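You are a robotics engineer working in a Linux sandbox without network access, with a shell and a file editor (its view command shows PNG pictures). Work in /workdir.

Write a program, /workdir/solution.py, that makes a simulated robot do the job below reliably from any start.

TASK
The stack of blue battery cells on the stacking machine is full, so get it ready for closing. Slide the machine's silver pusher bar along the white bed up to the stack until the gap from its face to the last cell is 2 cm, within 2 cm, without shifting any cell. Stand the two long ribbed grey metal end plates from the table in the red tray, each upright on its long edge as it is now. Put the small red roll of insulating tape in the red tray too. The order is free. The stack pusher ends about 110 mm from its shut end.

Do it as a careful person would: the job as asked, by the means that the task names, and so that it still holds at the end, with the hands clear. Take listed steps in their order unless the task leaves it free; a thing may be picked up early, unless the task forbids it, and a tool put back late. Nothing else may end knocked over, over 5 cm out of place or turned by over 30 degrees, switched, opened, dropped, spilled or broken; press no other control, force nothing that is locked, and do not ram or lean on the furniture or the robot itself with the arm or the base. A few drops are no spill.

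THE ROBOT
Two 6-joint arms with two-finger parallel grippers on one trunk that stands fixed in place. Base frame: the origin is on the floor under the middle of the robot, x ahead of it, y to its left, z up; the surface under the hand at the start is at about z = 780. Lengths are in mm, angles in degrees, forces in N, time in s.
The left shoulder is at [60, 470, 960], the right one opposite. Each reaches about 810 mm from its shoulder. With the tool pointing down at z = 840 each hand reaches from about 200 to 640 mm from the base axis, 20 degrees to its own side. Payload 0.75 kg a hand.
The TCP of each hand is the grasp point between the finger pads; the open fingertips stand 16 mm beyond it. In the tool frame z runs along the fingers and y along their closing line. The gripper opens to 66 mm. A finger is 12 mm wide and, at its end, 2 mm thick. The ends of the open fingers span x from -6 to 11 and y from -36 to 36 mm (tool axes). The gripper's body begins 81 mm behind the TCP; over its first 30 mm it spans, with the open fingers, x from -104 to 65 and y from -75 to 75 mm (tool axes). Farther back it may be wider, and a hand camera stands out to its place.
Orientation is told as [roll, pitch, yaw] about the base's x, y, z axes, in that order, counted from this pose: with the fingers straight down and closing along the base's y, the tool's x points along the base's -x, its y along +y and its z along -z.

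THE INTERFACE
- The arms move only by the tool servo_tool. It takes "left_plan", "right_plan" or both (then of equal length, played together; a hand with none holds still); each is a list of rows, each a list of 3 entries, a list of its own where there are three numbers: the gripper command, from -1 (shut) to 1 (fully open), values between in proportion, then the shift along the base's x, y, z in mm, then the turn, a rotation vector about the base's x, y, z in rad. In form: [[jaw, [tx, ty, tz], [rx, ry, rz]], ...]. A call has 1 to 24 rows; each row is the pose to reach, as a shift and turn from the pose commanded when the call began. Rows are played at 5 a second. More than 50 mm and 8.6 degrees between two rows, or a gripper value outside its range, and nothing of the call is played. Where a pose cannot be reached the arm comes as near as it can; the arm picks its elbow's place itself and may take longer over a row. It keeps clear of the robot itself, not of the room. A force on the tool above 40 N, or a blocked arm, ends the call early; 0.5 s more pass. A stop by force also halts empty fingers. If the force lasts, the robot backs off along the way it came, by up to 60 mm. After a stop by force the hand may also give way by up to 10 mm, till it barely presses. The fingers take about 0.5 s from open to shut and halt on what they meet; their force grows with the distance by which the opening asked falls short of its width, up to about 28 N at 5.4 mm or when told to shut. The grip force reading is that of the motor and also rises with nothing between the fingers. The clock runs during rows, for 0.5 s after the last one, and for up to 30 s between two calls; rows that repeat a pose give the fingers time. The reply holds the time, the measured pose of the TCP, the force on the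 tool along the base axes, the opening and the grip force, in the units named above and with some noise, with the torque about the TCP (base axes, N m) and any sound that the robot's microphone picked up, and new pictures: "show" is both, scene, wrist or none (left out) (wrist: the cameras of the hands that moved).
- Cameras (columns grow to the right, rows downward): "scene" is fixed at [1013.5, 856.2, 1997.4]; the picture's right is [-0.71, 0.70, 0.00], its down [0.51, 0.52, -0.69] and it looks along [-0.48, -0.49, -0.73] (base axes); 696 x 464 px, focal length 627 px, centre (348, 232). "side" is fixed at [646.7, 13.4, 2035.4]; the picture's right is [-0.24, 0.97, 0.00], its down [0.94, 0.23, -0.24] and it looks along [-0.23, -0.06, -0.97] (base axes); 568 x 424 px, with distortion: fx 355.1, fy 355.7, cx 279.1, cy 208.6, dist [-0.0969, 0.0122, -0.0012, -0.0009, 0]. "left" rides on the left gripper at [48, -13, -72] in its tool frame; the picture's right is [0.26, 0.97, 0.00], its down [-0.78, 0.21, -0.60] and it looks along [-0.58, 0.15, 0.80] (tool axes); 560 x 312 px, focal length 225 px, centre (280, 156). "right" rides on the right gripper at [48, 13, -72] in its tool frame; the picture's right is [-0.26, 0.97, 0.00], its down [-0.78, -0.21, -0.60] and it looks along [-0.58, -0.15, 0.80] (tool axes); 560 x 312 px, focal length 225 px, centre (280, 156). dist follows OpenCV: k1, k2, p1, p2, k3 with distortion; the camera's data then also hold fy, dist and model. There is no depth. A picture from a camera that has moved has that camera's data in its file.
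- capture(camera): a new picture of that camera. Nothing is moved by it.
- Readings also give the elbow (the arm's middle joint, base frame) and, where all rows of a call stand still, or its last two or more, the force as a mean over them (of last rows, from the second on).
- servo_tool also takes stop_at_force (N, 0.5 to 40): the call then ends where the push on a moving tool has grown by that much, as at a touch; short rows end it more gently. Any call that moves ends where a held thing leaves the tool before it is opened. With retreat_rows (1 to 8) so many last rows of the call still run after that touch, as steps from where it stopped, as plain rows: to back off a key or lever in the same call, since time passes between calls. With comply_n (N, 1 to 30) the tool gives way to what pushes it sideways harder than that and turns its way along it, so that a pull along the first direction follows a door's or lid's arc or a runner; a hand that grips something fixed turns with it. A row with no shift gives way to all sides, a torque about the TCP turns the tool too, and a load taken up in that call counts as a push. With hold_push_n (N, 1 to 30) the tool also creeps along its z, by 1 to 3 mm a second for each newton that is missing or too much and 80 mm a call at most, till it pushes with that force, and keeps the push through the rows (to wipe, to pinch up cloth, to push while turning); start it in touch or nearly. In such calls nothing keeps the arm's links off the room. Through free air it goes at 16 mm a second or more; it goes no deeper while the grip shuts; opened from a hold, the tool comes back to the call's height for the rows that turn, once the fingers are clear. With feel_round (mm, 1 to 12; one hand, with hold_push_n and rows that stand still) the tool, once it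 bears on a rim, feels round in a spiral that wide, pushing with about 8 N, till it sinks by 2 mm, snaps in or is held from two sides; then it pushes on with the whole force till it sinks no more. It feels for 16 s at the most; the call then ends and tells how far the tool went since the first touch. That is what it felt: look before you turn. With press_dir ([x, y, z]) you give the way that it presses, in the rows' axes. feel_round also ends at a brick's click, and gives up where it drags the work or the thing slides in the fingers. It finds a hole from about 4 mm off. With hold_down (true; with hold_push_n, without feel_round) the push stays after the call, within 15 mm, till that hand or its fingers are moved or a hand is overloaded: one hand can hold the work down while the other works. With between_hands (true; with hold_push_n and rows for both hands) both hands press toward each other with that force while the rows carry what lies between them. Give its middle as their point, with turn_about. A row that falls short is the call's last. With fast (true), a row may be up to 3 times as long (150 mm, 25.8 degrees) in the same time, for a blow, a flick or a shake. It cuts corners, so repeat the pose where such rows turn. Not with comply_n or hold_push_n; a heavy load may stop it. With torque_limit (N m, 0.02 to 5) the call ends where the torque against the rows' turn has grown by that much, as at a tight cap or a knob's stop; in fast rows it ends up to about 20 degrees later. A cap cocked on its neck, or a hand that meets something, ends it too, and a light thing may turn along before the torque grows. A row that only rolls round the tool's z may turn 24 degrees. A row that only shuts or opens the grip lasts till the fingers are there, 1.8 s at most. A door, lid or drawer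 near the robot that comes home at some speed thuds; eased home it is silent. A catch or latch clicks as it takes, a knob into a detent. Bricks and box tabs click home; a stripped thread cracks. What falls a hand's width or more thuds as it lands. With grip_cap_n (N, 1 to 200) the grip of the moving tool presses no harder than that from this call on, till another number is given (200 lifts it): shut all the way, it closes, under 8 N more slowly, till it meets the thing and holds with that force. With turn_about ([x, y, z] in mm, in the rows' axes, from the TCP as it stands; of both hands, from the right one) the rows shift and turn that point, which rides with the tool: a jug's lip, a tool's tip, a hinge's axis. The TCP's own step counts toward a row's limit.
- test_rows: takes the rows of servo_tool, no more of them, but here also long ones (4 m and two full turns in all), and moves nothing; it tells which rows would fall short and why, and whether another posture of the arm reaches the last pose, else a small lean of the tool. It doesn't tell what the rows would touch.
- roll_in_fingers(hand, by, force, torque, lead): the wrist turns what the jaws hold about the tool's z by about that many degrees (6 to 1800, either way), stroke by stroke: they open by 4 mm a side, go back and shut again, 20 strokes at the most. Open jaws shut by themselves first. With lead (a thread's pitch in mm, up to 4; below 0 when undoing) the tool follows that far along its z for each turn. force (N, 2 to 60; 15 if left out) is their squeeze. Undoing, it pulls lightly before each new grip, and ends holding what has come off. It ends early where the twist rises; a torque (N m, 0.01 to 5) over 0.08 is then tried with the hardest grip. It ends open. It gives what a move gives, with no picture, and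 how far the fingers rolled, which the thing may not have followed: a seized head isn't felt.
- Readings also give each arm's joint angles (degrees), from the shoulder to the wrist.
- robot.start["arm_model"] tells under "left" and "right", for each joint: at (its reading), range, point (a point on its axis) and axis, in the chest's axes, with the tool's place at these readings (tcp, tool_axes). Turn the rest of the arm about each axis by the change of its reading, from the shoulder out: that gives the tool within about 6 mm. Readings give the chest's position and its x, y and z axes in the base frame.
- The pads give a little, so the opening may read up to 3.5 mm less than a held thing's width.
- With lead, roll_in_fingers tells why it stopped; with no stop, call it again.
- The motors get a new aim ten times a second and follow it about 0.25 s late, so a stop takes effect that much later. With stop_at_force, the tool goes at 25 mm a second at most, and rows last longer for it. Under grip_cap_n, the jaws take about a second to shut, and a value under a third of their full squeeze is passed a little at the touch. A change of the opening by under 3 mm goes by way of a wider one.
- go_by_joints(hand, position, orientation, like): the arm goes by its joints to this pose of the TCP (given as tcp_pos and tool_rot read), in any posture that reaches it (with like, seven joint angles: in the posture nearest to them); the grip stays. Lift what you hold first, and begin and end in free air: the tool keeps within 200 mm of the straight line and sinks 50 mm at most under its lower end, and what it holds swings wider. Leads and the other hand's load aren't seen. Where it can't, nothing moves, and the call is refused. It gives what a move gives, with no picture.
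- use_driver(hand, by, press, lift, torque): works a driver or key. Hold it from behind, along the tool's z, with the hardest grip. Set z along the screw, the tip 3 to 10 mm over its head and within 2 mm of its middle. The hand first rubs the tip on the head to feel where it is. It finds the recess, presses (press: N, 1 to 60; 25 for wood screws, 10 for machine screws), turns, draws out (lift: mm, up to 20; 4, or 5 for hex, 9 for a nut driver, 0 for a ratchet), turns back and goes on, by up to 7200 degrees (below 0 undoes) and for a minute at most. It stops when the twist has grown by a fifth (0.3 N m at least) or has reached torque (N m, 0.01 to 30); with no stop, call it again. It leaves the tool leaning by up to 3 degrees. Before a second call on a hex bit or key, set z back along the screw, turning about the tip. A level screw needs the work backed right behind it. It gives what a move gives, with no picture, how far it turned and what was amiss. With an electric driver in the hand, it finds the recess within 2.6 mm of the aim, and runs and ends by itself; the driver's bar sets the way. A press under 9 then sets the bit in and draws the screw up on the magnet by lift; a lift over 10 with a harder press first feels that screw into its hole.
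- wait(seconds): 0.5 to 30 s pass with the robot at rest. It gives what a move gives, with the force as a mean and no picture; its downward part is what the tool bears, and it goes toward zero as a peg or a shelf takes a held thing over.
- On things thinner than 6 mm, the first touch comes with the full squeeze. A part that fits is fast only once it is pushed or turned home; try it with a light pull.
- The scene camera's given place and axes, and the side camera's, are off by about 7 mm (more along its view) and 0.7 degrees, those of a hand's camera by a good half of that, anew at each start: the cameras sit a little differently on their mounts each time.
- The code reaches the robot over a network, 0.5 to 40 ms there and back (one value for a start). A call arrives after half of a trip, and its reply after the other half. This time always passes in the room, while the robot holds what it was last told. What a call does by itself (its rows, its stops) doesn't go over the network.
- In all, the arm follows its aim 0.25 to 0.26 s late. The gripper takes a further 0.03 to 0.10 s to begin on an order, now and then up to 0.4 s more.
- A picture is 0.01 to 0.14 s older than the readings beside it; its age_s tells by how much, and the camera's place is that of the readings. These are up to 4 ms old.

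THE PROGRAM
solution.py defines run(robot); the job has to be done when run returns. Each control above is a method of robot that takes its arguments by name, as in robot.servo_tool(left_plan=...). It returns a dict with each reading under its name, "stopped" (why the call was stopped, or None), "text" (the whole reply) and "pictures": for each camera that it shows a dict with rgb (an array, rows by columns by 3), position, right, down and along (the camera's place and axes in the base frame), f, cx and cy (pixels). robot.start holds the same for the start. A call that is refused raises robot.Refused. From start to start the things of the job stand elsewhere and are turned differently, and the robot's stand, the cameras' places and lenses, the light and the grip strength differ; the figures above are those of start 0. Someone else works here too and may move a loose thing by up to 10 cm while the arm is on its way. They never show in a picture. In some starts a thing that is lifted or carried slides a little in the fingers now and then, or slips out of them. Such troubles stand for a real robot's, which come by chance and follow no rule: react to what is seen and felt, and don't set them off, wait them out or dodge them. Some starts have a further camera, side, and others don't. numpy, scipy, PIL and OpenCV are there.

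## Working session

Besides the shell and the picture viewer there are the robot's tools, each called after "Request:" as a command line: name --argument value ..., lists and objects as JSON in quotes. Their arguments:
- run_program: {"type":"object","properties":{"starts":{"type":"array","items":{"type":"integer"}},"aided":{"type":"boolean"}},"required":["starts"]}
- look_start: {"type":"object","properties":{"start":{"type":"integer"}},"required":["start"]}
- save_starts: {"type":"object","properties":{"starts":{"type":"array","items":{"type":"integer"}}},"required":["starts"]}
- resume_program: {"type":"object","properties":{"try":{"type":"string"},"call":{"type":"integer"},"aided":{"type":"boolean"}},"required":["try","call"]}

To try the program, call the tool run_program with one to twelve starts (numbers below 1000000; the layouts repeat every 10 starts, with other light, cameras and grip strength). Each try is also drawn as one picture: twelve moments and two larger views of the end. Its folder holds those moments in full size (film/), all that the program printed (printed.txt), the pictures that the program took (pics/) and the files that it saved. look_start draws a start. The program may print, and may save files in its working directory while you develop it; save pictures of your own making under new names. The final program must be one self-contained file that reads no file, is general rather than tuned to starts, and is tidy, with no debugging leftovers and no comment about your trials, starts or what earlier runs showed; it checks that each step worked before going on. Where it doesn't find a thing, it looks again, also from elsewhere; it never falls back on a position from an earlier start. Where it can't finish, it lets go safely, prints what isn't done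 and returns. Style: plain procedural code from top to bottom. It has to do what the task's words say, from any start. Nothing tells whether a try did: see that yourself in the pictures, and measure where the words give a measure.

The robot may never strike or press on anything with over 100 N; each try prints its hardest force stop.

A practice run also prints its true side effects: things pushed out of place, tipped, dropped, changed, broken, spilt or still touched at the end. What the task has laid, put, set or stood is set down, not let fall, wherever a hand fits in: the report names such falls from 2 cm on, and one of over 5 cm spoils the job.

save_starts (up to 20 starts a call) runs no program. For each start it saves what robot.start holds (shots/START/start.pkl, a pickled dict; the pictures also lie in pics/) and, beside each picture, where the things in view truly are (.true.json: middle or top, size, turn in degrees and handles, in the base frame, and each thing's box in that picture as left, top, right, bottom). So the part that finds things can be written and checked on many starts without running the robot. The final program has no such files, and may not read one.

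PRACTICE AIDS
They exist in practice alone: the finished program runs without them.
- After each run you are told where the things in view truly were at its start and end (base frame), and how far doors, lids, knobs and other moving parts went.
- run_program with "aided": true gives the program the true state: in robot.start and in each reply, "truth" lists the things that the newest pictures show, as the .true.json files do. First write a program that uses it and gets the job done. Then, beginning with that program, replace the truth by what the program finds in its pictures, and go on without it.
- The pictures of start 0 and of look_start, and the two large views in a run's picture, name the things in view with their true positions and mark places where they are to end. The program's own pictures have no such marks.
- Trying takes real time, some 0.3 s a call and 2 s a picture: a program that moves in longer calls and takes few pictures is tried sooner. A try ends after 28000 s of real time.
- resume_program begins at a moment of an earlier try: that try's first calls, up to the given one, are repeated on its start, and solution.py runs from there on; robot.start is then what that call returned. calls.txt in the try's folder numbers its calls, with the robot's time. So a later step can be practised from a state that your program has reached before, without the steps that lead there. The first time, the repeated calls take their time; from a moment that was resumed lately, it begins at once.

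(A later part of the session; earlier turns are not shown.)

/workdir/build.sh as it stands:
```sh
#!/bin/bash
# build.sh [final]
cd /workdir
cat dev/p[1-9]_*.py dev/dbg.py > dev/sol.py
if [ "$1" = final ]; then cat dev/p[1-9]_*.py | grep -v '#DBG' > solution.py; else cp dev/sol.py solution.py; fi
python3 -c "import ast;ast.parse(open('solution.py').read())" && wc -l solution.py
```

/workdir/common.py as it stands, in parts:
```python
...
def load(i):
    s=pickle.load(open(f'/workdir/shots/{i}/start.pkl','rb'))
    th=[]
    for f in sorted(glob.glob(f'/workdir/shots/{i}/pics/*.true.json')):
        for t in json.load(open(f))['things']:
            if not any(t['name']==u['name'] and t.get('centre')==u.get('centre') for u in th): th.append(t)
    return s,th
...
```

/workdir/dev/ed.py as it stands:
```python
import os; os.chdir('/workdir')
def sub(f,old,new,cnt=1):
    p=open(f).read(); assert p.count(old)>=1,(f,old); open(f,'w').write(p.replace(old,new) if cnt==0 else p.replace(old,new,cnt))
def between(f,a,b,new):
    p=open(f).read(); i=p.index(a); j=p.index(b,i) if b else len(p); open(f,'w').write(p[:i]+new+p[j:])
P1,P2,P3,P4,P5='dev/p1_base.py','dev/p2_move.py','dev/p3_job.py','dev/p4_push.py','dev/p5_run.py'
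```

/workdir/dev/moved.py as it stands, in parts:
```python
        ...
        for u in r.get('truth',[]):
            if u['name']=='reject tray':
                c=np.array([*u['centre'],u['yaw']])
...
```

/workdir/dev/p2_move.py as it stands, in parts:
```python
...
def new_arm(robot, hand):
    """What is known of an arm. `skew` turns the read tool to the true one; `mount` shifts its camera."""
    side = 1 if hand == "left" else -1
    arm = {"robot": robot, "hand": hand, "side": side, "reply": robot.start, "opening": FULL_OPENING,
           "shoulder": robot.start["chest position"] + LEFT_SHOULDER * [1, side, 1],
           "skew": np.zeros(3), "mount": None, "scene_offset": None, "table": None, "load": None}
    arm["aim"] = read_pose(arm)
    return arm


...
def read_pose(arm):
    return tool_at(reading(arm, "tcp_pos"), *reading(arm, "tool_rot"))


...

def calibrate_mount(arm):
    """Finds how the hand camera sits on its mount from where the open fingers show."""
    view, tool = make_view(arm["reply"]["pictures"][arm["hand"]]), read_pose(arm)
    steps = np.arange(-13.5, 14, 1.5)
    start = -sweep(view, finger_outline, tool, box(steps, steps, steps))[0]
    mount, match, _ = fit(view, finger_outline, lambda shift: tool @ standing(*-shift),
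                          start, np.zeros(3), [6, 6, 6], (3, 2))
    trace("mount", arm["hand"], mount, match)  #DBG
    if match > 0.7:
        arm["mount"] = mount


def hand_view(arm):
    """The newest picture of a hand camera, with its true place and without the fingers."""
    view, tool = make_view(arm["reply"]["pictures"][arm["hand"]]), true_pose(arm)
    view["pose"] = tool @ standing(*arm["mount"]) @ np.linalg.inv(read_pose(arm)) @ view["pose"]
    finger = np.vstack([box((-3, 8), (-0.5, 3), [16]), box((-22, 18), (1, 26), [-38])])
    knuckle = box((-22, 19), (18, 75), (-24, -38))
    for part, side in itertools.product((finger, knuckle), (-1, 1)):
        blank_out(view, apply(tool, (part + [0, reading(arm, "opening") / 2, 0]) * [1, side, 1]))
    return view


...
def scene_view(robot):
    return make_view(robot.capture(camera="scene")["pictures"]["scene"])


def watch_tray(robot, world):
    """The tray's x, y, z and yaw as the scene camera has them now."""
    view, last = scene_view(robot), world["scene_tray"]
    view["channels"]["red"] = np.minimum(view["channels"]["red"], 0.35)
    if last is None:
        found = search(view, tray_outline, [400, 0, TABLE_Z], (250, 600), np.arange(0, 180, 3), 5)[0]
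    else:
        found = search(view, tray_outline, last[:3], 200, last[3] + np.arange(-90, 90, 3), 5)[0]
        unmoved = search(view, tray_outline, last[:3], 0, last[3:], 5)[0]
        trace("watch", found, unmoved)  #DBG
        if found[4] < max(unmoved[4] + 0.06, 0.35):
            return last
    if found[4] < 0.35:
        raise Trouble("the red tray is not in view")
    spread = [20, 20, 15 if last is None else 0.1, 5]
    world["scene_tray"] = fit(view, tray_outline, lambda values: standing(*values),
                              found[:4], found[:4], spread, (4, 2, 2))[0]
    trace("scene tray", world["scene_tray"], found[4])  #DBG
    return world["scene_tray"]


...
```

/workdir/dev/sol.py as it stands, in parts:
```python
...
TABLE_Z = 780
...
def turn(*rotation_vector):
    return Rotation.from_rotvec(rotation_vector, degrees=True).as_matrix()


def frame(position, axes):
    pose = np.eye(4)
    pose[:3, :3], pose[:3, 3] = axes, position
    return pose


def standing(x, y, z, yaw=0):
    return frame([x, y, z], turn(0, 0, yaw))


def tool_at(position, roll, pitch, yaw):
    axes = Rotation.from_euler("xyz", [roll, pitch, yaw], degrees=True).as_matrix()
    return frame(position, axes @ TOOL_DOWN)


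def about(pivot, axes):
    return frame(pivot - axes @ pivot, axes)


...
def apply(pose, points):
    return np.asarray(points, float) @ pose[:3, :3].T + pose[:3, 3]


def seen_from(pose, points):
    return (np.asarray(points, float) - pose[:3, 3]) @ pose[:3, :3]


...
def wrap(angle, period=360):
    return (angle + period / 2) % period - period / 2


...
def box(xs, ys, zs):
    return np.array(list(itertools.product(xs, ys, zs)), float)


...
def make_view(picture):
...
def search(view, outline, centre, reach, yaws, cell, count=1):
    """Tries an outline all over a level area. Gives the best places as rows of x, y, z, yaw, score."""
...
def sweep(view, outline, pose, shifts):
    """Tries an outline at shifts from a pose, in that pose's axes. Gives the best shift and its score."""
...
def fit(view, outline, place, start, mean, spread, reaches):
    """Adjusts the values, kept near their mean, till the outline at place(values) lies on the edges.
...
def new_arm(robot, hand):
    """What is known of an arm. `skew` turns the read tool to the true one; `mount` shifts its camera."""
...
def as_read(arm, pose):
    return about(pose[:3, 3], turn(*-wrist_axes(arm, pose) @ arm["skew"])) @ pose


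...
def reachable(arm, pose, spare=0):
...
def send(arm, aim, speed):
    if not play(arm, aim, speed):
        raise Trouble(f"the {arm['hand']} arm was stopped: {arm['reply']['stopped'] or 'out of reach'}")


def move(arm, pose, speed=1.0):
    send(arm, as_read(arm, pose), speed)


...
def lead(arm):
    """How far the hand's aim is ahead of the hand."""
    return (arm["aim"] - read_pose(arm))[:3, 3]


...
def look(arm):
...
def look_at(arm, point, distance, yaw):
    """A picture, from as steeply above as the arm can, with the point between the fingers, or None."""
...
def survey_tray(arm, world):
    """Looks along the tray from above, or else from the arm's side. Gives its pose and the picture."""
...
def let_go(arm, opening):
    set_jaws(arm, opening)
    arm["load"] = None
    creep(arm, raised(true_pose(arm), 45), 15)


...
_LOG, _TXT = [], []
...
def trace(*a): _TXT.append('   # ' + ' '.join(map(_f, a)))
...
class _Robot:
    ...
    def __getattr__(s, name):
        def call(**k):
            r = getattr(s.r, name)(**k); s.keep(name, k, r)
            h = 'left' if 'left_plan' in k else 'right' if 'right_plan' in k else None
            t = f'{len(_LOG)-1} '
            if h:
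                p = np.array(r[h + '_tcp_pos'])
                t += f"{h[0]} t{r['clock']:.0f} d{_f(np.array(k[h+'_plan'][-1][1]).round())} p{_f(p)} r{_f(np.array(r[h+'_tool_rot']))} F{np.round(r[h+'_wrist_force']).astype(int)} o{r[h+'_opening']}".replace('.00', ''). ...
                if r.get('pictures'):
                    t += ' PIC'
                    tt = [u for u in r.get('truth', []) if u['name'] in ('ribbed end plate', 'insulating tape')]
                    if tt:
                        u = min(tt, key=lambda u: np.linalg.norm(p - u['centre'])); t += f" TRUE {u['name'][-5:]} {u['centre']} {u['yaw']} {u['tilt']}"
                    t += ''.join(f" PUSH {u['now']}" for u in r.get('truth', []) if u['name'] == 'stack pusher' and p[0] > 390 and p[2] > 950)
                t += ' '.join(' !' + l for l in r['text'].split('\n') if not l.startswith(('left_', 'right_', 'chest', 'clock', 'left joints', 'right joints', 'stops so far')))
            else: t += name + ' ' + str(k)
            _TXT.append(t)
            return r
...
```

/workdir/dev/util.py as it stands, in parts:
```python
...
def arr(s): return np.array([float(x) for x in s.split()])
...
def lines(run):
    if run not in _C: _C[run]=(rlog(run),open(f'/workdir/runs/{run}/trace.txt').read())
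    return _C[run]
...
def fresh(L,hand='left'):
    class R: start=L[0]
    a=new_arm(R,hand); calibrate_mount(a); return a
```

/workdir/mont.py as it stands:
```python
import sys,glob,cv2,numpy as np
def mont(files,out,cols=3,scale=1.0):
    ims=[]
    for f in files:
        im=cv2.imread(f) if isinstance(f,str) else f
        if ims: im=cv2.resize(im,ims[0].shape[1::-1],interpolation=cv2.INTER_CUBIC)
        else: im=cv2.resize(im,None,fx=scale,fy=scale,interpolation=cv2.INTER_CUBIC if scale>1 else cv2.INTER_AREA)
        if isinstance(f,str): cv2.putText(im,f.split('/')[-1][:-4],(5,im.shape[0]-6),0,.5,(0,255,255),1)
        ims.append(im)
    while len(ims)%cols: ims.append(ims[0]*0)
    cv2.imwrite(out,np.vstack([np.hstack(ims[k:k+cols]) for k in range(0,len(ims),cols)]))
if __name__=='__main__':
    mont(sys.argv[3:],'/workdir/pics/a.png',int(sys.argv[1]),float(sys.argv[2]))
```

```bash
cd /workdir && grep -h -E '# (stack|pusher)' runs/011_start10[45]/trace.txt; sed -n 1,45p runs/011_start108/trace.txt | grep -E 'PIC|#' | cut -c1-200; grep -n '"mount"\]' dev/p*.py
```

```text
   # stack [20.0 -54.0 -24.0] 0.73 [951.6 133.2 872.7 -0.03 -0.26 -1.4 0.21] 0.92 0.99
   # pusher [-0.03 143.4 4.2] 0.57 0.63 0.74
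   # stack [20.0 -120.0 -24.0] 0.63 [950.0 130.0 872.8 0.01 0.08 -1.4 -0.15] 0.90 0.79
   # pusher [-0.01 151.1 3.9] 0.99 0.79 1.00
   # stack [20.0 -60.0 -24.0] 0.71 [948.8 133.1 872.5 -0.01 -0.27 -1.2 0.06] 0.92 0.98
   # pusher [-0.19 77.7 3.5] 0.99 0.79 1.00
   # stack [20.0 -30.0 -21.0] 0.80 [951.3 138.3 872.7 -0.07 0.12 -1.4 0.53] 0.92 1.00
   # pusher [0.02 17.9 3.0] 0.91 0.79 1.00
   # stack [20.0 -66.0 -21.0] 0.84 [950.6 130.6 872.1 0.00 0.65 -1.2 -0.08] 0.98 1.00
   # pusher [-0.49 6.5 -16.3] 0.40 0.57 1.00
   # stack [20.0 -129.0 -21.0] 0.75 [949.6 128.0 872.3 0.01 0.78 -1.2 -0.12] 0.98 0.86
   # pusher [-0.19 151.9 3.8] 1.00 0.79 1.00
   # stack [0.00 -66.0 -9.0] 0.83 [951.2 132.9 872.2 -0.03 0.87 -1.3 0.21] 0.98 1.00
   # pusher [-0.37 79.8 3.9] 1.00 0.81 1.00
   # stack [20.0 -39.0 -18.0] 0.81 [947.0 128.9 871.8 0.02 0.04 -0.81 -0.15] 0.98 1.00
   # pusher [0.31 22.8 2.7] 0.90 0.77 1.00
   # mount left [-2.3 3.4 6.0] 0.87
   # mount right [-0.78 5.8 -6.3] 0.92
   # scene tray [388.3 59.4 779.4 23.7] 0.94
3 r t5 d[0 0 0] p[235.7 30.2 1010.9] r[-0.50 -5 23.7] F[ -9 -29 -10] o65.8 PIC TRUE  tape [265.0, -142.0, 789.0] 1.0 0
   # watch [388.3 59.4 779.4 23.7 0.94] [388.3 59.4 779.4 23.7 0.94]
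   # calibrate right [383.0 64.7 780.6 23.4 -2.0 -3.2 6.0] 1.00 0.84 24
   # watch [388.3 59.4 779.4 23.7 0.94] [388.3 59.4 779.4 23.7 0.94]
   # tape [489.0 196.7 784.6 0.00 0.60] [490.9 193.6 784.7 -0.00 -0.04 0.02 0.00] 0.39 1.00
   # tape [543.0 52.7 784.6 0.00 0.53] [545.3 57.8 784.7 -0.00 -0.06 0.06 -0.01] 0.42 1.00
   # tape [475.0 190.7 784.6 0.00 0.49] [476.0 190.2 784.5 0.01 0.10 -0.10 0.00] 0.47 1.00
   # scene tape [272.0 -144.0 780.0 0.00 0.81]
   # scene tape [270.0 -142.0 780.0 0.00 0.95]
8 r t9 d[0 0 0] p[215.1 -167.4 971.2] r[1 21 50.4] F[ 6 12 -2] o65.8 PIC TRUE  tape [265.0, -142.0, 789.0] 1.0 0
   # tape [258.0 -138.0 780.6 0.00 0.98] [258.9 -138.5 780.0 0.01 0.05 -0.06 0.00] 1.00 1.00
   # tape way -1 0 39.00
11 r t12 d[0 0 0] p[238.8 -126 859.1] r[3.2 -0.30 53.0] F[2 4 6] o34.3 PIC TRUE  tape [265.0, -142.0, 789.0] 1.0 0
   # tape [262.9 -142.5 780.6 0.00 0.82] [263.4 -141.6 780.2 -0.00 -0.08 -0.01 -0.00] 1.00 0.86
21 r t21 d[0 0 0] p[243.6 -131.6 799.0] r[3.1 0.40 52.7] F[-2 -6  0] o0.2 PIC TRUE  tape [286.0, -191.0, 789.0] -1.0 0
   # TROUBLE stow_tape the tape is not between the fingers
   # watch [388.3 59.4 779.4 23.7 0.97] [388.3 59.4 779.4 23.7 0.97]
25 r t25 d[0 0 0] p[236.4 31.3 1009.0] r[2.3 -2.7 17.6] F[ -4 -11  -2] o66.1 PIC TRUE  tape [286.0, -191.0, 789.0] -1.0 0
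   # watch [388.3 59.4 779.4 23.7 0.97] [388.3 59.4 779.4 23.7 0.97]
   # calibrate right [383.4 63.4 780.6 23.4 -2.0 -3.4 6.0] 1.00 0.82 23
dev/p2_move.py:151:        arm["mount"] = mount
dev/p2_move.py:157:    view["pose"] = tool @ standing(*arm["mount"]) @ np.linalg.inv(read_pose(arm)) @ view["pose"]
dev/p2_move.py:167:    if arm["mount"] is None:
dev/p2_move.py:169:    if arm["mount"] is None:
```

```bash
cd /workdir/dev && python3 - <<'E'
from ed import *
between(P2,"def calibrate_mount(arm):","def hand_view(arm):",'''def calibrate_mount(arm):
    """Finds how the hand camera sits on its mount from where the open fingers show."""
    view, tool = make_view(arm["reply"]["pictures"][arm["hand"]]), read_pose(arm)
    eye, steps = seen_from(tool, view["position"]), np.arange(-13.5, 14, 1.5)

    def remounted(values):
        return about(eye, turn(*values[3:])) @ standing(*values[:3])

    shift = sweep(view, finger_outline, tool, box(steps, steps, steps))[0]
    values, match, _ = fit(view, finger_outline, lambda values: tool @ remounted(values),
                           [*shift, 0, 0, 0], np.zeros(6), [5, 5, 5, 0.4, 0.4, 0.4], (4, 3, 2))
    trace("mount", arm["hand"], values, match)  #DBG
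    if match > 0.65:
        arm["mount"] = np.linalg.inv(remounted(values))


''')
sub(P2,'tool @ standing(*arm["mount"]) @','tool @ arm["mount"] @')
sub(P2,'`mount` shifts its camera.','`mount` moves its camera.')
E
cd .. && ./build.sh && cd dev && cat > t23.py <<'E'
from util import *
import pickle
S=[(p.split('/')[-2],pickle.load(open(p,'rb'))) for p in sorted(glob.glob('/workdir/shots/*/start.pkl'))]
S+=[(r.split('/')[-1],lines(r.split('/')[-1])[0][0]) for r in sorted(glob.glob('/workdir/runs/01[01]*'))]
out=[]
for n,s in S:
    for h in ('left','right'):
        sol._TXT.clear(); a=fresh([s],h); t=sol._TXT[0]
        v=arr(re.findall(r'\[(.*?)\]',t)[0]); m=float(t.split()[-1]); out.append([*v,m,h=='left'])
        if m<0.86 or n.endswith('103'): print(n,t)
out=np.array(out)
np.set_printoptions(precision=2)
for h in (0,1): print(out[out[:,7]==h].mean(0),out[out[:,7]==h].std(0))
E
python3 t23.py
```

```text
1032 solution.py
0    # mount right [5.5 -0.71 -4.5 0.12 0.00 -0.28] 0.85
1    # mount right [5.1 1.8 -11.3 0.02 -0.08 -0.11] 0.85
216    # mount right [2.1 2.3 -6.1 -0.20 0.02 0.69] 0.85
217    # mount right [-0.50 0.61 1.6 -0.27 0.10 0.23] 0.83
6    # mount right [1.3 0.39 -0.36 -0.08 -0.12 -0.01] 0.85
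7    # mount right [1.4 -1.4 -0.79 -0.09 -0.00 0.08] 0.83
011_start103    # mount left [0.47 -2.9 -0.61 -0.11 -0.08 0.23] 0.90
011_start103    # mount right [4.7 2.2 -4.0 0.40 -0.15 -0.58] 0.94
011_start106    # mount right [-6.4 -1.0 5.5 0.18 -0.05 -0.35] 0.85
[ 0.16  0.02  0.69  0.02 -0.02 -0.08  0.9   0.  ] [3.66 2.53 4.31 0.12 0.1  0.23 0.04 0.  ]
[ 0.94 -0.32  0.34  0.01 -0.01  0.1   0.95  1.  ] [3.37 2.26 4.04 0.14 0.09 0.17 0.03 0.  ]
```

```bash
cd /workdir/dev && cat > t24.py <<'E'
from util import *
import pickle, json
for p in sorted(glob.glob('/workdir/shots/%s/start.pkl'%sys.argv[1])):
    s=pickle.load(open(p,'rb')); tr=json.load(open(p.replace('start.pkl','pics/000_scene.true.json')))
    tr=tr if isinstance(tr,list) else [v for v in tr.values() if isinstance(v,list)][0]
    class R:
        start=s
        @staticmethod
        def capture(camera): return s
    w={'scene_tray':None}; sol._TXT.clear(); t=watch_tray(R,w)
    T=[u for u in tr if u['name']=='reject tray'][0]; P=[u for u in tr if u['name']=='insulating tape']
    v=scene_view(R); o=[]
    for outline in (whole_tape_outline,tape_outline):
        f=search(v,outline,[400,0,TABLE_Z],(250,600),[0],2)[0]; o.append('%s %.2f'%((f[:2]-P[0]['centre'][:2]).round() if P else None,f[4]))
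    print(p.split('/')[-2],(t[:2]-T['centre'][:2]).round(),round(wrap(t[3]-T['yaw'],180),1),sol._TXT[0].split()[-1],*o)
E
python3 t24.py '2??'
```

```text
200 [-7. -0.] 0.0 0.96 [-6.  1.] 0.97 [-6. -1.] 0.98
201 [22.  4.] 0.8 0.96 [16.  6.] 0.95 [16.  4.] 0.96
202 [-17.  -4.] -0.7 0.94 [-19.  -1.] 0.96 [-19.  -3.] 0.96
203 [-1. -3.] -0.3 0.94 [ -9. -15.] 0.95 [ -9. -15.] 0.95
204 [-8. 17.] -0.3 0.93 [ 7. 12.] 0.95 [ 7. 10.] 0.98
205 [5. 7.] 0.2 0.91 [21. 18.] 0.95 [21. 16.] 0.95
206 [13. -3.] -0.4 0.96 [ 9. -3.] 0.97 [ 9. -5.] 0.98
207 [-6.  5.] -0.4 0.97 [3. 9.] 0.97 [3. 7.] 0.97
208 [3. 9.] -0.5 0.96 [11. 10.] 0.95 [11.  8.] 0.96
209 [16. -4.] 0.0 0.93 [25. 19.] 0.97 [25. 19.] 0.97
210 [-17.   2.] -0.1 0.91 [-24.  -5.] 0.94 [-24.  -5.] 0.93
211 [-6. -4.] -1.1 0.93 [2. 2.] 0.94 [4. 0.] 0.95
212 [-11.   0.] -0.2 0.86 [-5. 17.] 0.95 [-5. 17.] 0.94
213 [ 4. 22.] -1.3 0.96 [ 7. 29.] 0.96 [ 7. 29.] 0.95
214 [-7. 19.] -0.9 0.93 [ 1. 26.] 0.95 [ 1. 24.] 0.95
215 [8. 4.] -0.0 0.96 [15. 10.] 0.96 [15.  8.] 0.97
216 [-4. -1.] -0.2 0.95 [1. 1.] 0.95 [1. 1.] 0.95
217 [1. 9.] 0.3 0.97 [ 1. 11.] 0.94 [ 3. 11.] 0.94
218 [3. 1.] -0.4 0.92 [-7. -2.] 0.96 [-7. -4.] 0.97
219 [-21.  -4.] -1.1 0.97 [-25.  -3.] 0.95 [-25.  -3.] 0.96
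```

```bash
cd /workdir && cat > dev/x1.py <<'E'

def _run(robot):
    arm = new_arm(robot, "left")
    world = {"scene_tray": None, "plate_side": None, "gap_at": []}
    survey_tray(arm, world)
    look_at(arm, np.array([330, 420, 800.]), 250, -81)
    u = [u for u in arm["reply"]["truth"] if u["name"] == "ribbed end plate" and u["tilt"] > 45][0]
    # frame: x along the plate, y outward of the pockets' mouth, origin under the mouth
    yaw = wrap(u["yaw"], 180) - 90
    mouth = standing(*u["centre"][:2], 780, yaw) @ standing(0, 36, 0)
    def tool(lean): return tool_at([0, 0, 24.5], -lean, 0, 0) @ standing(-2, 0, 0)
    grip = mouth @ tool(45)
    for back in (150, 100, 60, 30):
        p = grip @ standing(0, -10, -back)
        print(back, reachable(arm, p))
        move(arm, p, 0.6); look(arm)
        arm["opening"] = 30 if back < 110 else 66
    for back in (24, 18, 12, 6, 0, -2, -2):
        send(arm, standing(*np.clip(lead(arm), -12, 12)) @ as_read(arm, grip @ standing(0, -10, -back)), 0.2)
        look(arm)
E
cat dev/sol.py dev/x1.py > solution.py
```

```text
(no output)
```

Request:
resume_program --try "010_start28" --call 159 --aided true

```text
start 28: the program ran to its end; ended at 180 s after 30 calls; force stops 0; side effects: end plate tipped; end plate was dropped, not set down; ribbed end plate was let fall 6 cm into its place; picture: runs/013_start28/film.png
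truly, at the start (base frame, mm): stack pusher middle [788.0, 301.0, 899.0], slid to -150.0 (shut 90.0, open -500.0); ribbed end plate middle [274.0, 424.0, 816.0], turned 8.0 degrees; reject tray middle [387.0, 65.0, 805.0], turned -156.0 degrees; ribbed end plate middle [353.0, 400.0, 816.0], turned 0.0 degrees; insulating tape middle [265.0, -142.0, 789.0], turned 1.0 degrees; busbar middle [425.0, 563.0, 787.0], turned -87.0 degrees; busbar middle [473.0, 563.0, 787.0], turned -91.0 degrees; busbar middle [425.0, 619.0, 787.0], turned -93.0 degrees; busbar tray middle [450.0, 620.0, 790.0], turned -90.0 degrees; busbar middle [473.0, 619.0, 787.0], turned -94.0 degrees; stack press button middle [560.0, -485.0, 832.0], slid to -0.0 (shut 0.0, open 5.0); pusher back button middle [560.0, -430.0, 832.0], slid to -0.0 (shut 0.0, open 5.0); cell call button middle [560.0, -540.0, 832.0], slid to -0.0 (shut 0.0, open 5.0); clamp switch middle [560.0, -608.0, 838.0], turned to -45.0 degrees (shut -45.0, open 45.0); busbar middle [425.0, 675.0, 787.0], turned -94.0 degrees
truly, at the end (base frame, mm): stack pusher middle [788.0, 301.0, 899.0], slid to -150.0 (shut 90.0, open -500.0); ribbed end plate middle [319.0, 424.0, 793.0], turned -171.0 degrees; reject tray middle [387.0, 65.0, 805.0], turned -156.0 degrees; ribbed end plate middle [383.0, 74.0, 820.0], turned -63.0 degrees; insulating tape middle [315.0, -23.0, 793.0], turned -15.0 degrees; busbar middle [425.0, 563.0, 787.0], turned -87.0 degrees; busbar middle [473.0, 563.0, 787.0], turned -91.0 degrees; busbar middle [425.0, 619.0, 787.0], turned -93.0 degrees; busbar tray middle [450.0, 620.0, 790.0], turned -90.0 degrees; busbar middle [473.0, 619.0, 787.0], turned -94.0 degrees; busbar middle [425.0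, 675.0, 787.0], turned -94.0 degrees; busbar middle [473.0, 675.0, 787.0], turned -89.0 degrees; mica board middle [310.0, 750.0, 781.0], turned -90.0 degrees; height gauge block middle [460.0, 780.0, 825.0], turned -85.0 degrees; pusher back button middle [560.0, -430.0, 832.0], slid to -0.0 (shut 0.0, open 5.0); stack press button middle [560.0, -485.0, 832.0], slid to -0.0 (shut 0.0, open 5.0)
truly, parts that move: stack pusher slides from 90 (shut) to -500 (open) mm: -150 at the start, -150 to -150 on the way, -150 at the end; stack press button slides from 0 (shut) to 5 (open) mm: -0 at the start, -0 to -0 on the way, -0 at the end; pusher back button slides from 0 (shut) to 5 (open) mm: -0 at the start, -0 to -0 on the way, -0 at the end; cell call button slides from 0 (shut) to 5 (open) mm: -0 at the start, -0 to -0 on the way, -0 at the end; clamp switch turns from -45 (shut) to 45 (open) degrees: -45 at the start, -45 to -45 on the way, -45 at the end; main switch turns from -90 (shut) to 0 (open) degrees: 0 at the start, 0 to 0 on the way, 0 at the end
150 True
100 True
60 True
30 True
```

```bash
cd /workdir && grep -E 'PIC|#' runs/013_start28/trace.txt | cut -c1-170; cd dev; cat > t22.py <<'E'
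from util import *
L,T=lines(sys.argv[1])
ims=[np.ascontiguousarray(L[int(i)]['pictures']['left']['rgb'][...,::-1]) for i in sys.argv[2:]]
mont(ims,'/workdir/pics/a.png',2,1.3)
E
python3 t22.py 013_start28 10 12 16 30
```

```text
   # scene tray [378.6 49.7 777.1 24.0] 0.96
   # watch [378.6 49.7 777.1 24.0 0.96] [378.6 49.7 777.1 24.0 0.96]
4 l t155 d[0 0 0] p[302.4 87 1050.7] r[0.30 15.3 -52.8] F[-5  6 -4] o65.9 PIC TRUE plate [383.0, 74.0, 820.0] -63.0 0
   # mount left [1.4 0.01 -2.5 0.21 0.18 -0.12] 0.89
   # watch [378.6 49.7 777.1 24.0 0.96] [378.6 49.7 777.1 24.0 0.96]
   # calibrate left [388.1 60.4 778.7 23.9 -1.4 3.0 1.9] 1.00 0.71 23
   # watch [378.6 49.7 777.1 24.0 0.96] [378.6 49.7 777.1 24.0 0.96]
8 l t160 d[0 0 0] p[283.4 473 1038.3] r[0.20 23 -82.5] F[13 -5  6] o65.9 PIC TRUE plate [319.0, 424.0, 793.0] -171.0 90
10 l t164 d[0 0 0] p[447.7 442.3 916.3] r[-45 1.8 -83.8] F[-23   1  -1] o65.9 PIC TRUE plate [319.0, 424.0, 793.0] -171.0 90
12 l t166 d[0 0 0] p[414.1 438.1 869.8] r[-46.9 2.1 -83.6] F[22  0 -5] o65.9 PIC TRUE plate [319.0, 424.0, 793.0] -171.0 90
14 l t167 d[0 0 0] p[384.8 435.1 843.5] r[-46.6 2.1 -83.4] F[19  0 -6] o29.7 PIC TRUE plate [319.0, 424.0, 793.0] -171.0 90
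16 l t169 d[0 0 0] p[362.2 432.2 823.1] r[-46.5 2.1 -83.4] F[16  0 -8] o29.7 PIC TRUE plate [319.0, 424.0, 793.0] -171.0 90
18 l t170 d[0 0 0] p[361.7 428.5 826.2] r[-46.9 1.9 -83.6] F[-3  1 -9] o29.7 PIC TRUE plate [319.0, 424.0, 793.0] -171.0 90
20 l t172 d[0 0 0] p[361.9 428 826.5] r[-46.8 1.9 -83.6] F[ 5  0 -6] o29.7 PIC TRUE plate [319.0, 424.0, 793.0] -171.0 90
22 l t174 d[0 0 0] p[359.3 427.8 821.8] r[-46.4 1.9 -83.5] F[16 -1 -6] o29.7 PIC TRUE plate [319.0, 424.0, 793.0] -171.0 90
24 l t175 d[0 0 0] p[350.4 427.9 815.8] r[-46.5 2 -83.4] F[16  0 -8] o29.7 PIC TRUE plate [319.0, 424.0, 793.0] -171.0 90
26 l t177 d[0 0 0] p[349.2 426.7 813.5] r[-46.1 2 -83.4] F[15  0 -6] o29.7 PIC TRUE plate [319.0, 424.0, 793.0] -171.0 90
28 l t178 d[0 0 0] p[346.6 425.9 811.3] r[-46.1 1.9 -83.4] F[14  0 -6] o29.7 PIC TRUE plate [319.0, 424.0, 793.0] -171.0 90
30 l t180 d[0 0 0] p[346.4 425.7 809.7] r[-45.8 1.9 -83.4] F[13  0 -4] o29.7 PIC TRUE plate [319.0, 424.0, 793.0] -171.0 90
```

View /workdir/pics/a.png

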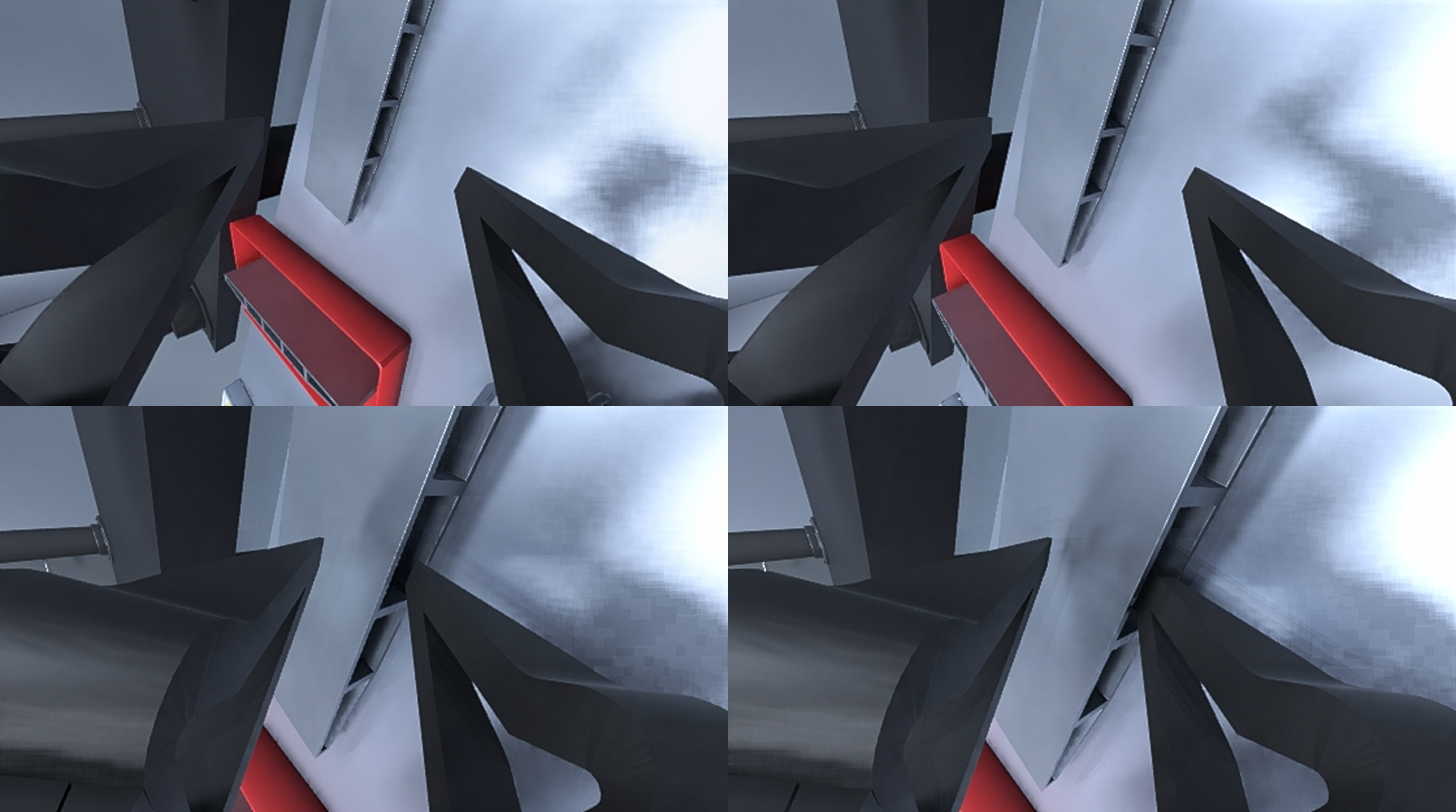

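```bash
cd /workdir && cat >> dev/x1.py <<'E'
    grip = grip @ standing(0, -10, 2)
    hinge = apply(mouth, [0, -72, 0]); axis = mouth[:3, 0]
    lip = apply(mouth, [0, 0, 24.5])
    def go(p): send(arm, standing(*np.clip(lead(arm), -12, 12)) @ as_read(arm, p), 0.2)
    for opening, angle, off in ((20, 0, -7), (12, 10, -4), (0, 20, -3), (0, 30, -2), (0, 40, 0), (0, 50, 0), (0, 60, 0), (0, 70, 0), (0, 80, 0), (0, 90, 0)):
        at = apply(about(hinge, turn(*axis * angle)), lip)
        p = frame(at, (mouth @ tool(min(45, 90 - angle)))[:3, :3]) @ standing(-2, off, 2)
        arm["opening"] = opening
        go(p); look(arm)
    let_go(arm, 14); look(arm)
E
cat dev/sol.py dev/x1.py > solution.py
```

```text
(no output)
```

Request:
resume_program --try "010_start28" --call 159 --aided true

```text
start 28: the program ran to its end; ended at 208 s after 56 calls; force stops 0; side effects: none; picture: runs/014_start28/film.png
truly, at the start (base frame, mm): stack pusher middle [788.0, 301.0, 899.0], slid to -150.0 (shut 90.0, open -500.0); ribbed end plate middle [274.0, 424.0, 816.0], turned 8.0 degrees; reject tray middle [387.0, 65.0, 805.0], turned -156.0 degrees; ribbed end plate middle [353.0, 400.0, 816.0], turned 0.0 degrees; insulating tape middle [265.0, -142.0, 789.0], turned 1.0 degrees; busbar middle [425.0, 563.0, 787.0], turned -87.0 degrees; busbar middle [473.0, 563.0, 787.0], turned -91.0 degrees; busbar middle [425.0, 619.0, 787.0], turned -93.0 degrees; busbar tray middle [450.0, 620.0, 790.0], turned -90.0 degrees; busbar middle [473.0, 619.0, 787.0], turned -94.0 degrees; stack press button middle [560.0, -485.0, 832.0], slid to -0.0 (shut 0.0, open 5.0); pusher back button middle [560.0, -430.0, 832.0], slid to -0.0 (shut 0.0, open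 5.0); cell call button middle [560.0, -540.0, 832.0], slid to -0.0 (shut 0.0, open 5.0); clamp switch middle [560.0, -608.0, 838.0], turned to -45.0 degrees (shut -45.0, open 45.0); busbar middle [425.0, 675.0, 787.0], turned -94.0 degrees
truly, at the end (base frame, mm): stack pusher middle [788.0, 301.0, 899.0], slid to -150.0 (shut 90.0, open -500.0); ribbed end plate middle [271.0, 418.0, 816.0], turned 13.0 degrees; reject tray middle [387.0, 65.0, 805.0], turned -156.0 degrees; ribbed end plate middle [383.0, 74.0, 820.0], turned -63.0 degrees; insulating tape middle [315.0, -23.0, 793.0], turned -15.0 degrees; busbar middle [425.0, 563.0, 787.0], turned -87.0 degrees; busbar middle [473.0, 563.0, 787.0], turned -91.0 degrees; busbar middle [425.0, 619.0, 787.0], turned -93.0 degrees; busbar tray middle [450.0, 620.0, 790.0], turned -90.0 degrees; busbar middle [473.0, 619.0, 787.0], turned -94.0 degrees; busbar middle [425.0, 675.0, 787.0], turned -94.0 degrees; busbar middle [473.0, 675.0, 787.0], turned -89.0 degrees; mica board middle [310.0, 750.0, 781.0], turned -90.0 degrees; pusher back button middle [560.0, -430.0, 832.0], slid to -0.0 (shut 0.0, open 5.0); stack press button middle [560.0, -485.0, 832.0], slid to -0.0 (shut 0.0, open 5.0); cell call button middle [560.0, -540.0, 832.0], slid to -0.0 (shut 0.0, open 5.0)
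truly, parts that move: stack pusher slides from 90 (shut) to -500 (open) mm: -150 at the start, -150 to -150 on the way, -150 at the end; stack press button slides from 0 (shut) to 5 (open) mm: -0 at the start, -0 to -0 on the way, -0 at the end; pusher back button slides from 0 (shut) to 5 (open) mm: -0 at the start, -0 to -0 on the way, -0 at the end; cell call button slides from 0 (shut) to 5 (open) mm: -0 at the start, -0 to -0 on the way, -0 at the end; clamp switch turns from -45 (shut) to 45 (open) degrees: -45 at the start, -45 to -45 on the way, -45 at the end
150 True
100 True
60 True
30 True
```

```bash
cd /workdir && grep -E 'PIC|#|!' runs/014_start28/trace.txt | tail -14 | cut -c1-190
```

```text
26 l t176 d[0 0 0] p[348.3 427.3 812.9] r[-46.2 2 -83.5] F[16  0 -8] o29.7 PIC TRUE plate [319.0, 424.0, 793.0] -171.0 90
28 l t178 d[0 0 0] p[346.2 425.4 810.7] r[-46 1.9 -83.5] F[15  0 -6] o29.7 PIC TRUE plate [319.0, 424.0, 793.0] -171.0 90
30 l t179 d[0 0 0] p[346.2 425.4 810.5] r[-45.9 1.9 -83.5] F[13 -2 -6] o29.7 PIC TRUE plate [319.0, 424.0, 793.0] -171.0 90
32 l t181 d[0 0 0] p[346.5 425.5 810.5] r[-45.9 1.5 -84.0] F[-4  0 -3] o20.4 PIC TRUE plate [318.0, 424.0, 794.0] 9.0 89
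34 l t183 d[0 0 0] p[345.5 426.2 812.2] r[-46.4 1.5 -84.0] F[ 5 -1 -3] o12.7 PIC TRUE plate [315.0, 424.0, 796.0] 10.0 86
36 l t185 d[0 0 0] p[340.4 426.2 829.6] r[-46.2 1.5 -84.0] F[13 -2 -8] o6.6 PIC TRUE plate [313.0, 424.0, 805.0] 10.0 68
38 l t187 d[0 0 0] p[330.7 424.6 838.4] r[-46.2 1.6 -84.1] F[14 -1 -6] o4.2 PIC TRUE plate [308.0, 423.0, 810.0] 10.0 57
40 l t189 d[0 0 0] p[322 423.1 843.7] r[-46.2 1.7 -84.2] F[17  0 -7] o2.7 PIC TRUE plate [303.0, 422.0, 814.0] 10.0 48
42 l t191 d[0 0 0] p[309.9 419.4 848.3] r[-41.5 2.1 -83.7] F[ 15   0 -12] o2.7 PIC TRUE plate [294.0, 419.0, 816.0] 11.0 43
44 l t194 d[0 0 0] p[299.3 418.5 855.4] r[-30.8 2.2 -83.3] F[16 -2  0] o2.7 PIC TRUE plate [287.0, 419.0, 817.0] 12.0 32
46 l t197 d[0 0 0] p[285.6 415.6 858.4] r[-20.2 2.3 -83.1] F[15 -3 -1] o2.7 PIC TRUE plate [280.0, 419.0, 818.0] 12.0 22
48 l t200 d[0 0 0] p[272.8 411.7 858.7] r[-9.4 2 -82.6] F[ 8 -5 19] o2.7 PIC TRUE plate [273.0, 417.0, 818.0] 12.0 12
50 l t202 d[0 0 0] p[262.7 409.5 853.6] r[2 1.5 -81.8] F[ 4 -9 27] o2.8 PIC TRUE plate [271.0, 418.0, 816.0] 13.0 0
56 l t208 d[0 0 0] p[260.5 414.2 895.4] r[0 2.8 -81.6] F[  2   1 -12] o13.7 PIC TRUE plate [271.0, 418.0, 816.0] 13.0 0
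```

```bash
cd /workdir && grep -H -E 'left the tool|not between' runs/0*/trace.txt | grep -v 01[34]_ | cut -c1-150; python3 - <<'E'
import glob,re,numpy as np
for run in sorted(glob.glob('runs/0*/trace.txt')):
    T=open(run).read().split('\n'); o=[]; last=None;prev=-99
    for l in T:
        m=re.match(r'(\d+) ([lr])',l)
        if m: last=m
        if '# hold [' in l:
            v=np.array([float(x) for x in re.findall(r'\[(.*?)\]',l)[0].split()]); n=int(last.group(1))
            if n-prev<14 and (abs(v[:3]).max()>3 or abs(v[3:]).max()>3): o.append(f'{n}{last.group(2)} {v.round().astype(int)}')
            prev=n
    if o: print(run.split('/')[1],*o)
E
```

```text
runs/007_start8/trace.txt:209 l t228 d[28 69 0] p[647.2 189.8 947.8] r[5.2 -46.6 -6.9] F[-14  10  -3] o11.3 !stopped in row 7 (left hand): the held th
runs/008_start28/trace.txt:   # TROUBLE close_pusher the pusher's fin is not between the fingers
runs/009_start28/trace.txt:246 l t270 d[43 81 0] p[668.1 195.7 947.0] r[5.4 -46 -5.0] F[ 8 -4  2] o11.9 !stopped in row 12 (left hand): the held thing
runs/010_start28/trace.txt:154 l t149 d[-2 1 23.0] p[280.6 422.6 903.3] r[-0.20 2.7 -86.2] F[ 1 -1  6] o0.0 !stopped in row 1 (left hand): the held th
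runs/010_start28/trace.txt:   # TROUBLE stow_plate the left arm was stopped: stopped in row 1 (left hand): the held thing left the tool; the commanded
runs/011_start108/trace.txt:   # TROUBLE stow_tape the tape is not between the fingers
runs/011_start108/trace.txt:252 l t263 d[23 41 0] p[662.5 167.9 947.8] r[5.7 -46.3 -9.2] F[-11   9  -3] o11.9 !stopped in row 6 (left hand): the held 
004_start0 245l [0 2 4 0 0 0]
005_start3 88l [ 0  0  5  0 -2  0] 97l [0 0 5 0 0 0]
005_start4 31r [ 1  0  5  0 -5  0] 92l [ 0 -1  4  0  0  0] 95l [ 1  0 10  0  0  0] 140l [ 0 -1  3  0  0 -1]
007_start10 152l [0 0 5 0 0 0] 155l [-1  0  4  0  0  0] 171l [0 0 0 0 3 0] 180l [0 0 0 0 3 0] 199l [-1  0  0  0  4  0]
007_start3 91l [-1  0  4  0  0  0] 94l [-1  0  8  1 -1  0]
008_start21 229l [ 1  0 -1  0 -4  0] 259l [ 0  0  0  0 -3  0] 272l [0 0 4 0 0 0] 503l [ 0  0  0  0 -4  0] 516l [ 0  0  4  0 -1  0]
008_start22 472l [ 1  0 -4  0  2  0]
008_start23 148l [ 0  0 11  0  0  0]
008_start28 145l [ 1  0  4  0  0 -1]
009_start21 134l [0 0 4 0 0 0]
009_start29 85l [0 0 5 0 0 0]
009_start35 31r [ 0  0  4  0 -1  0] 145l [ 1 -1 13  0  1  0]
010_start28 96l [-1  1  6  0  0  0]
010_start46 80l [1 0 4 0 0 0]
010_start53 88l [ 1  0 10  0  0  0] 142l [ 1  0 13  1 -1  0] 152l [1 0 3 0 0 0]
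010_start71 81l [0 0 7 0 0 0] 144l [0 0 6 0 0 0]
011_start102 135l [ 1  0 16  0  0  0]
011_start112 88l [0 0 4 0 0 0]
```

```bash
cd /workdir && ./build.sh
```

```text
1032 solution.py
```

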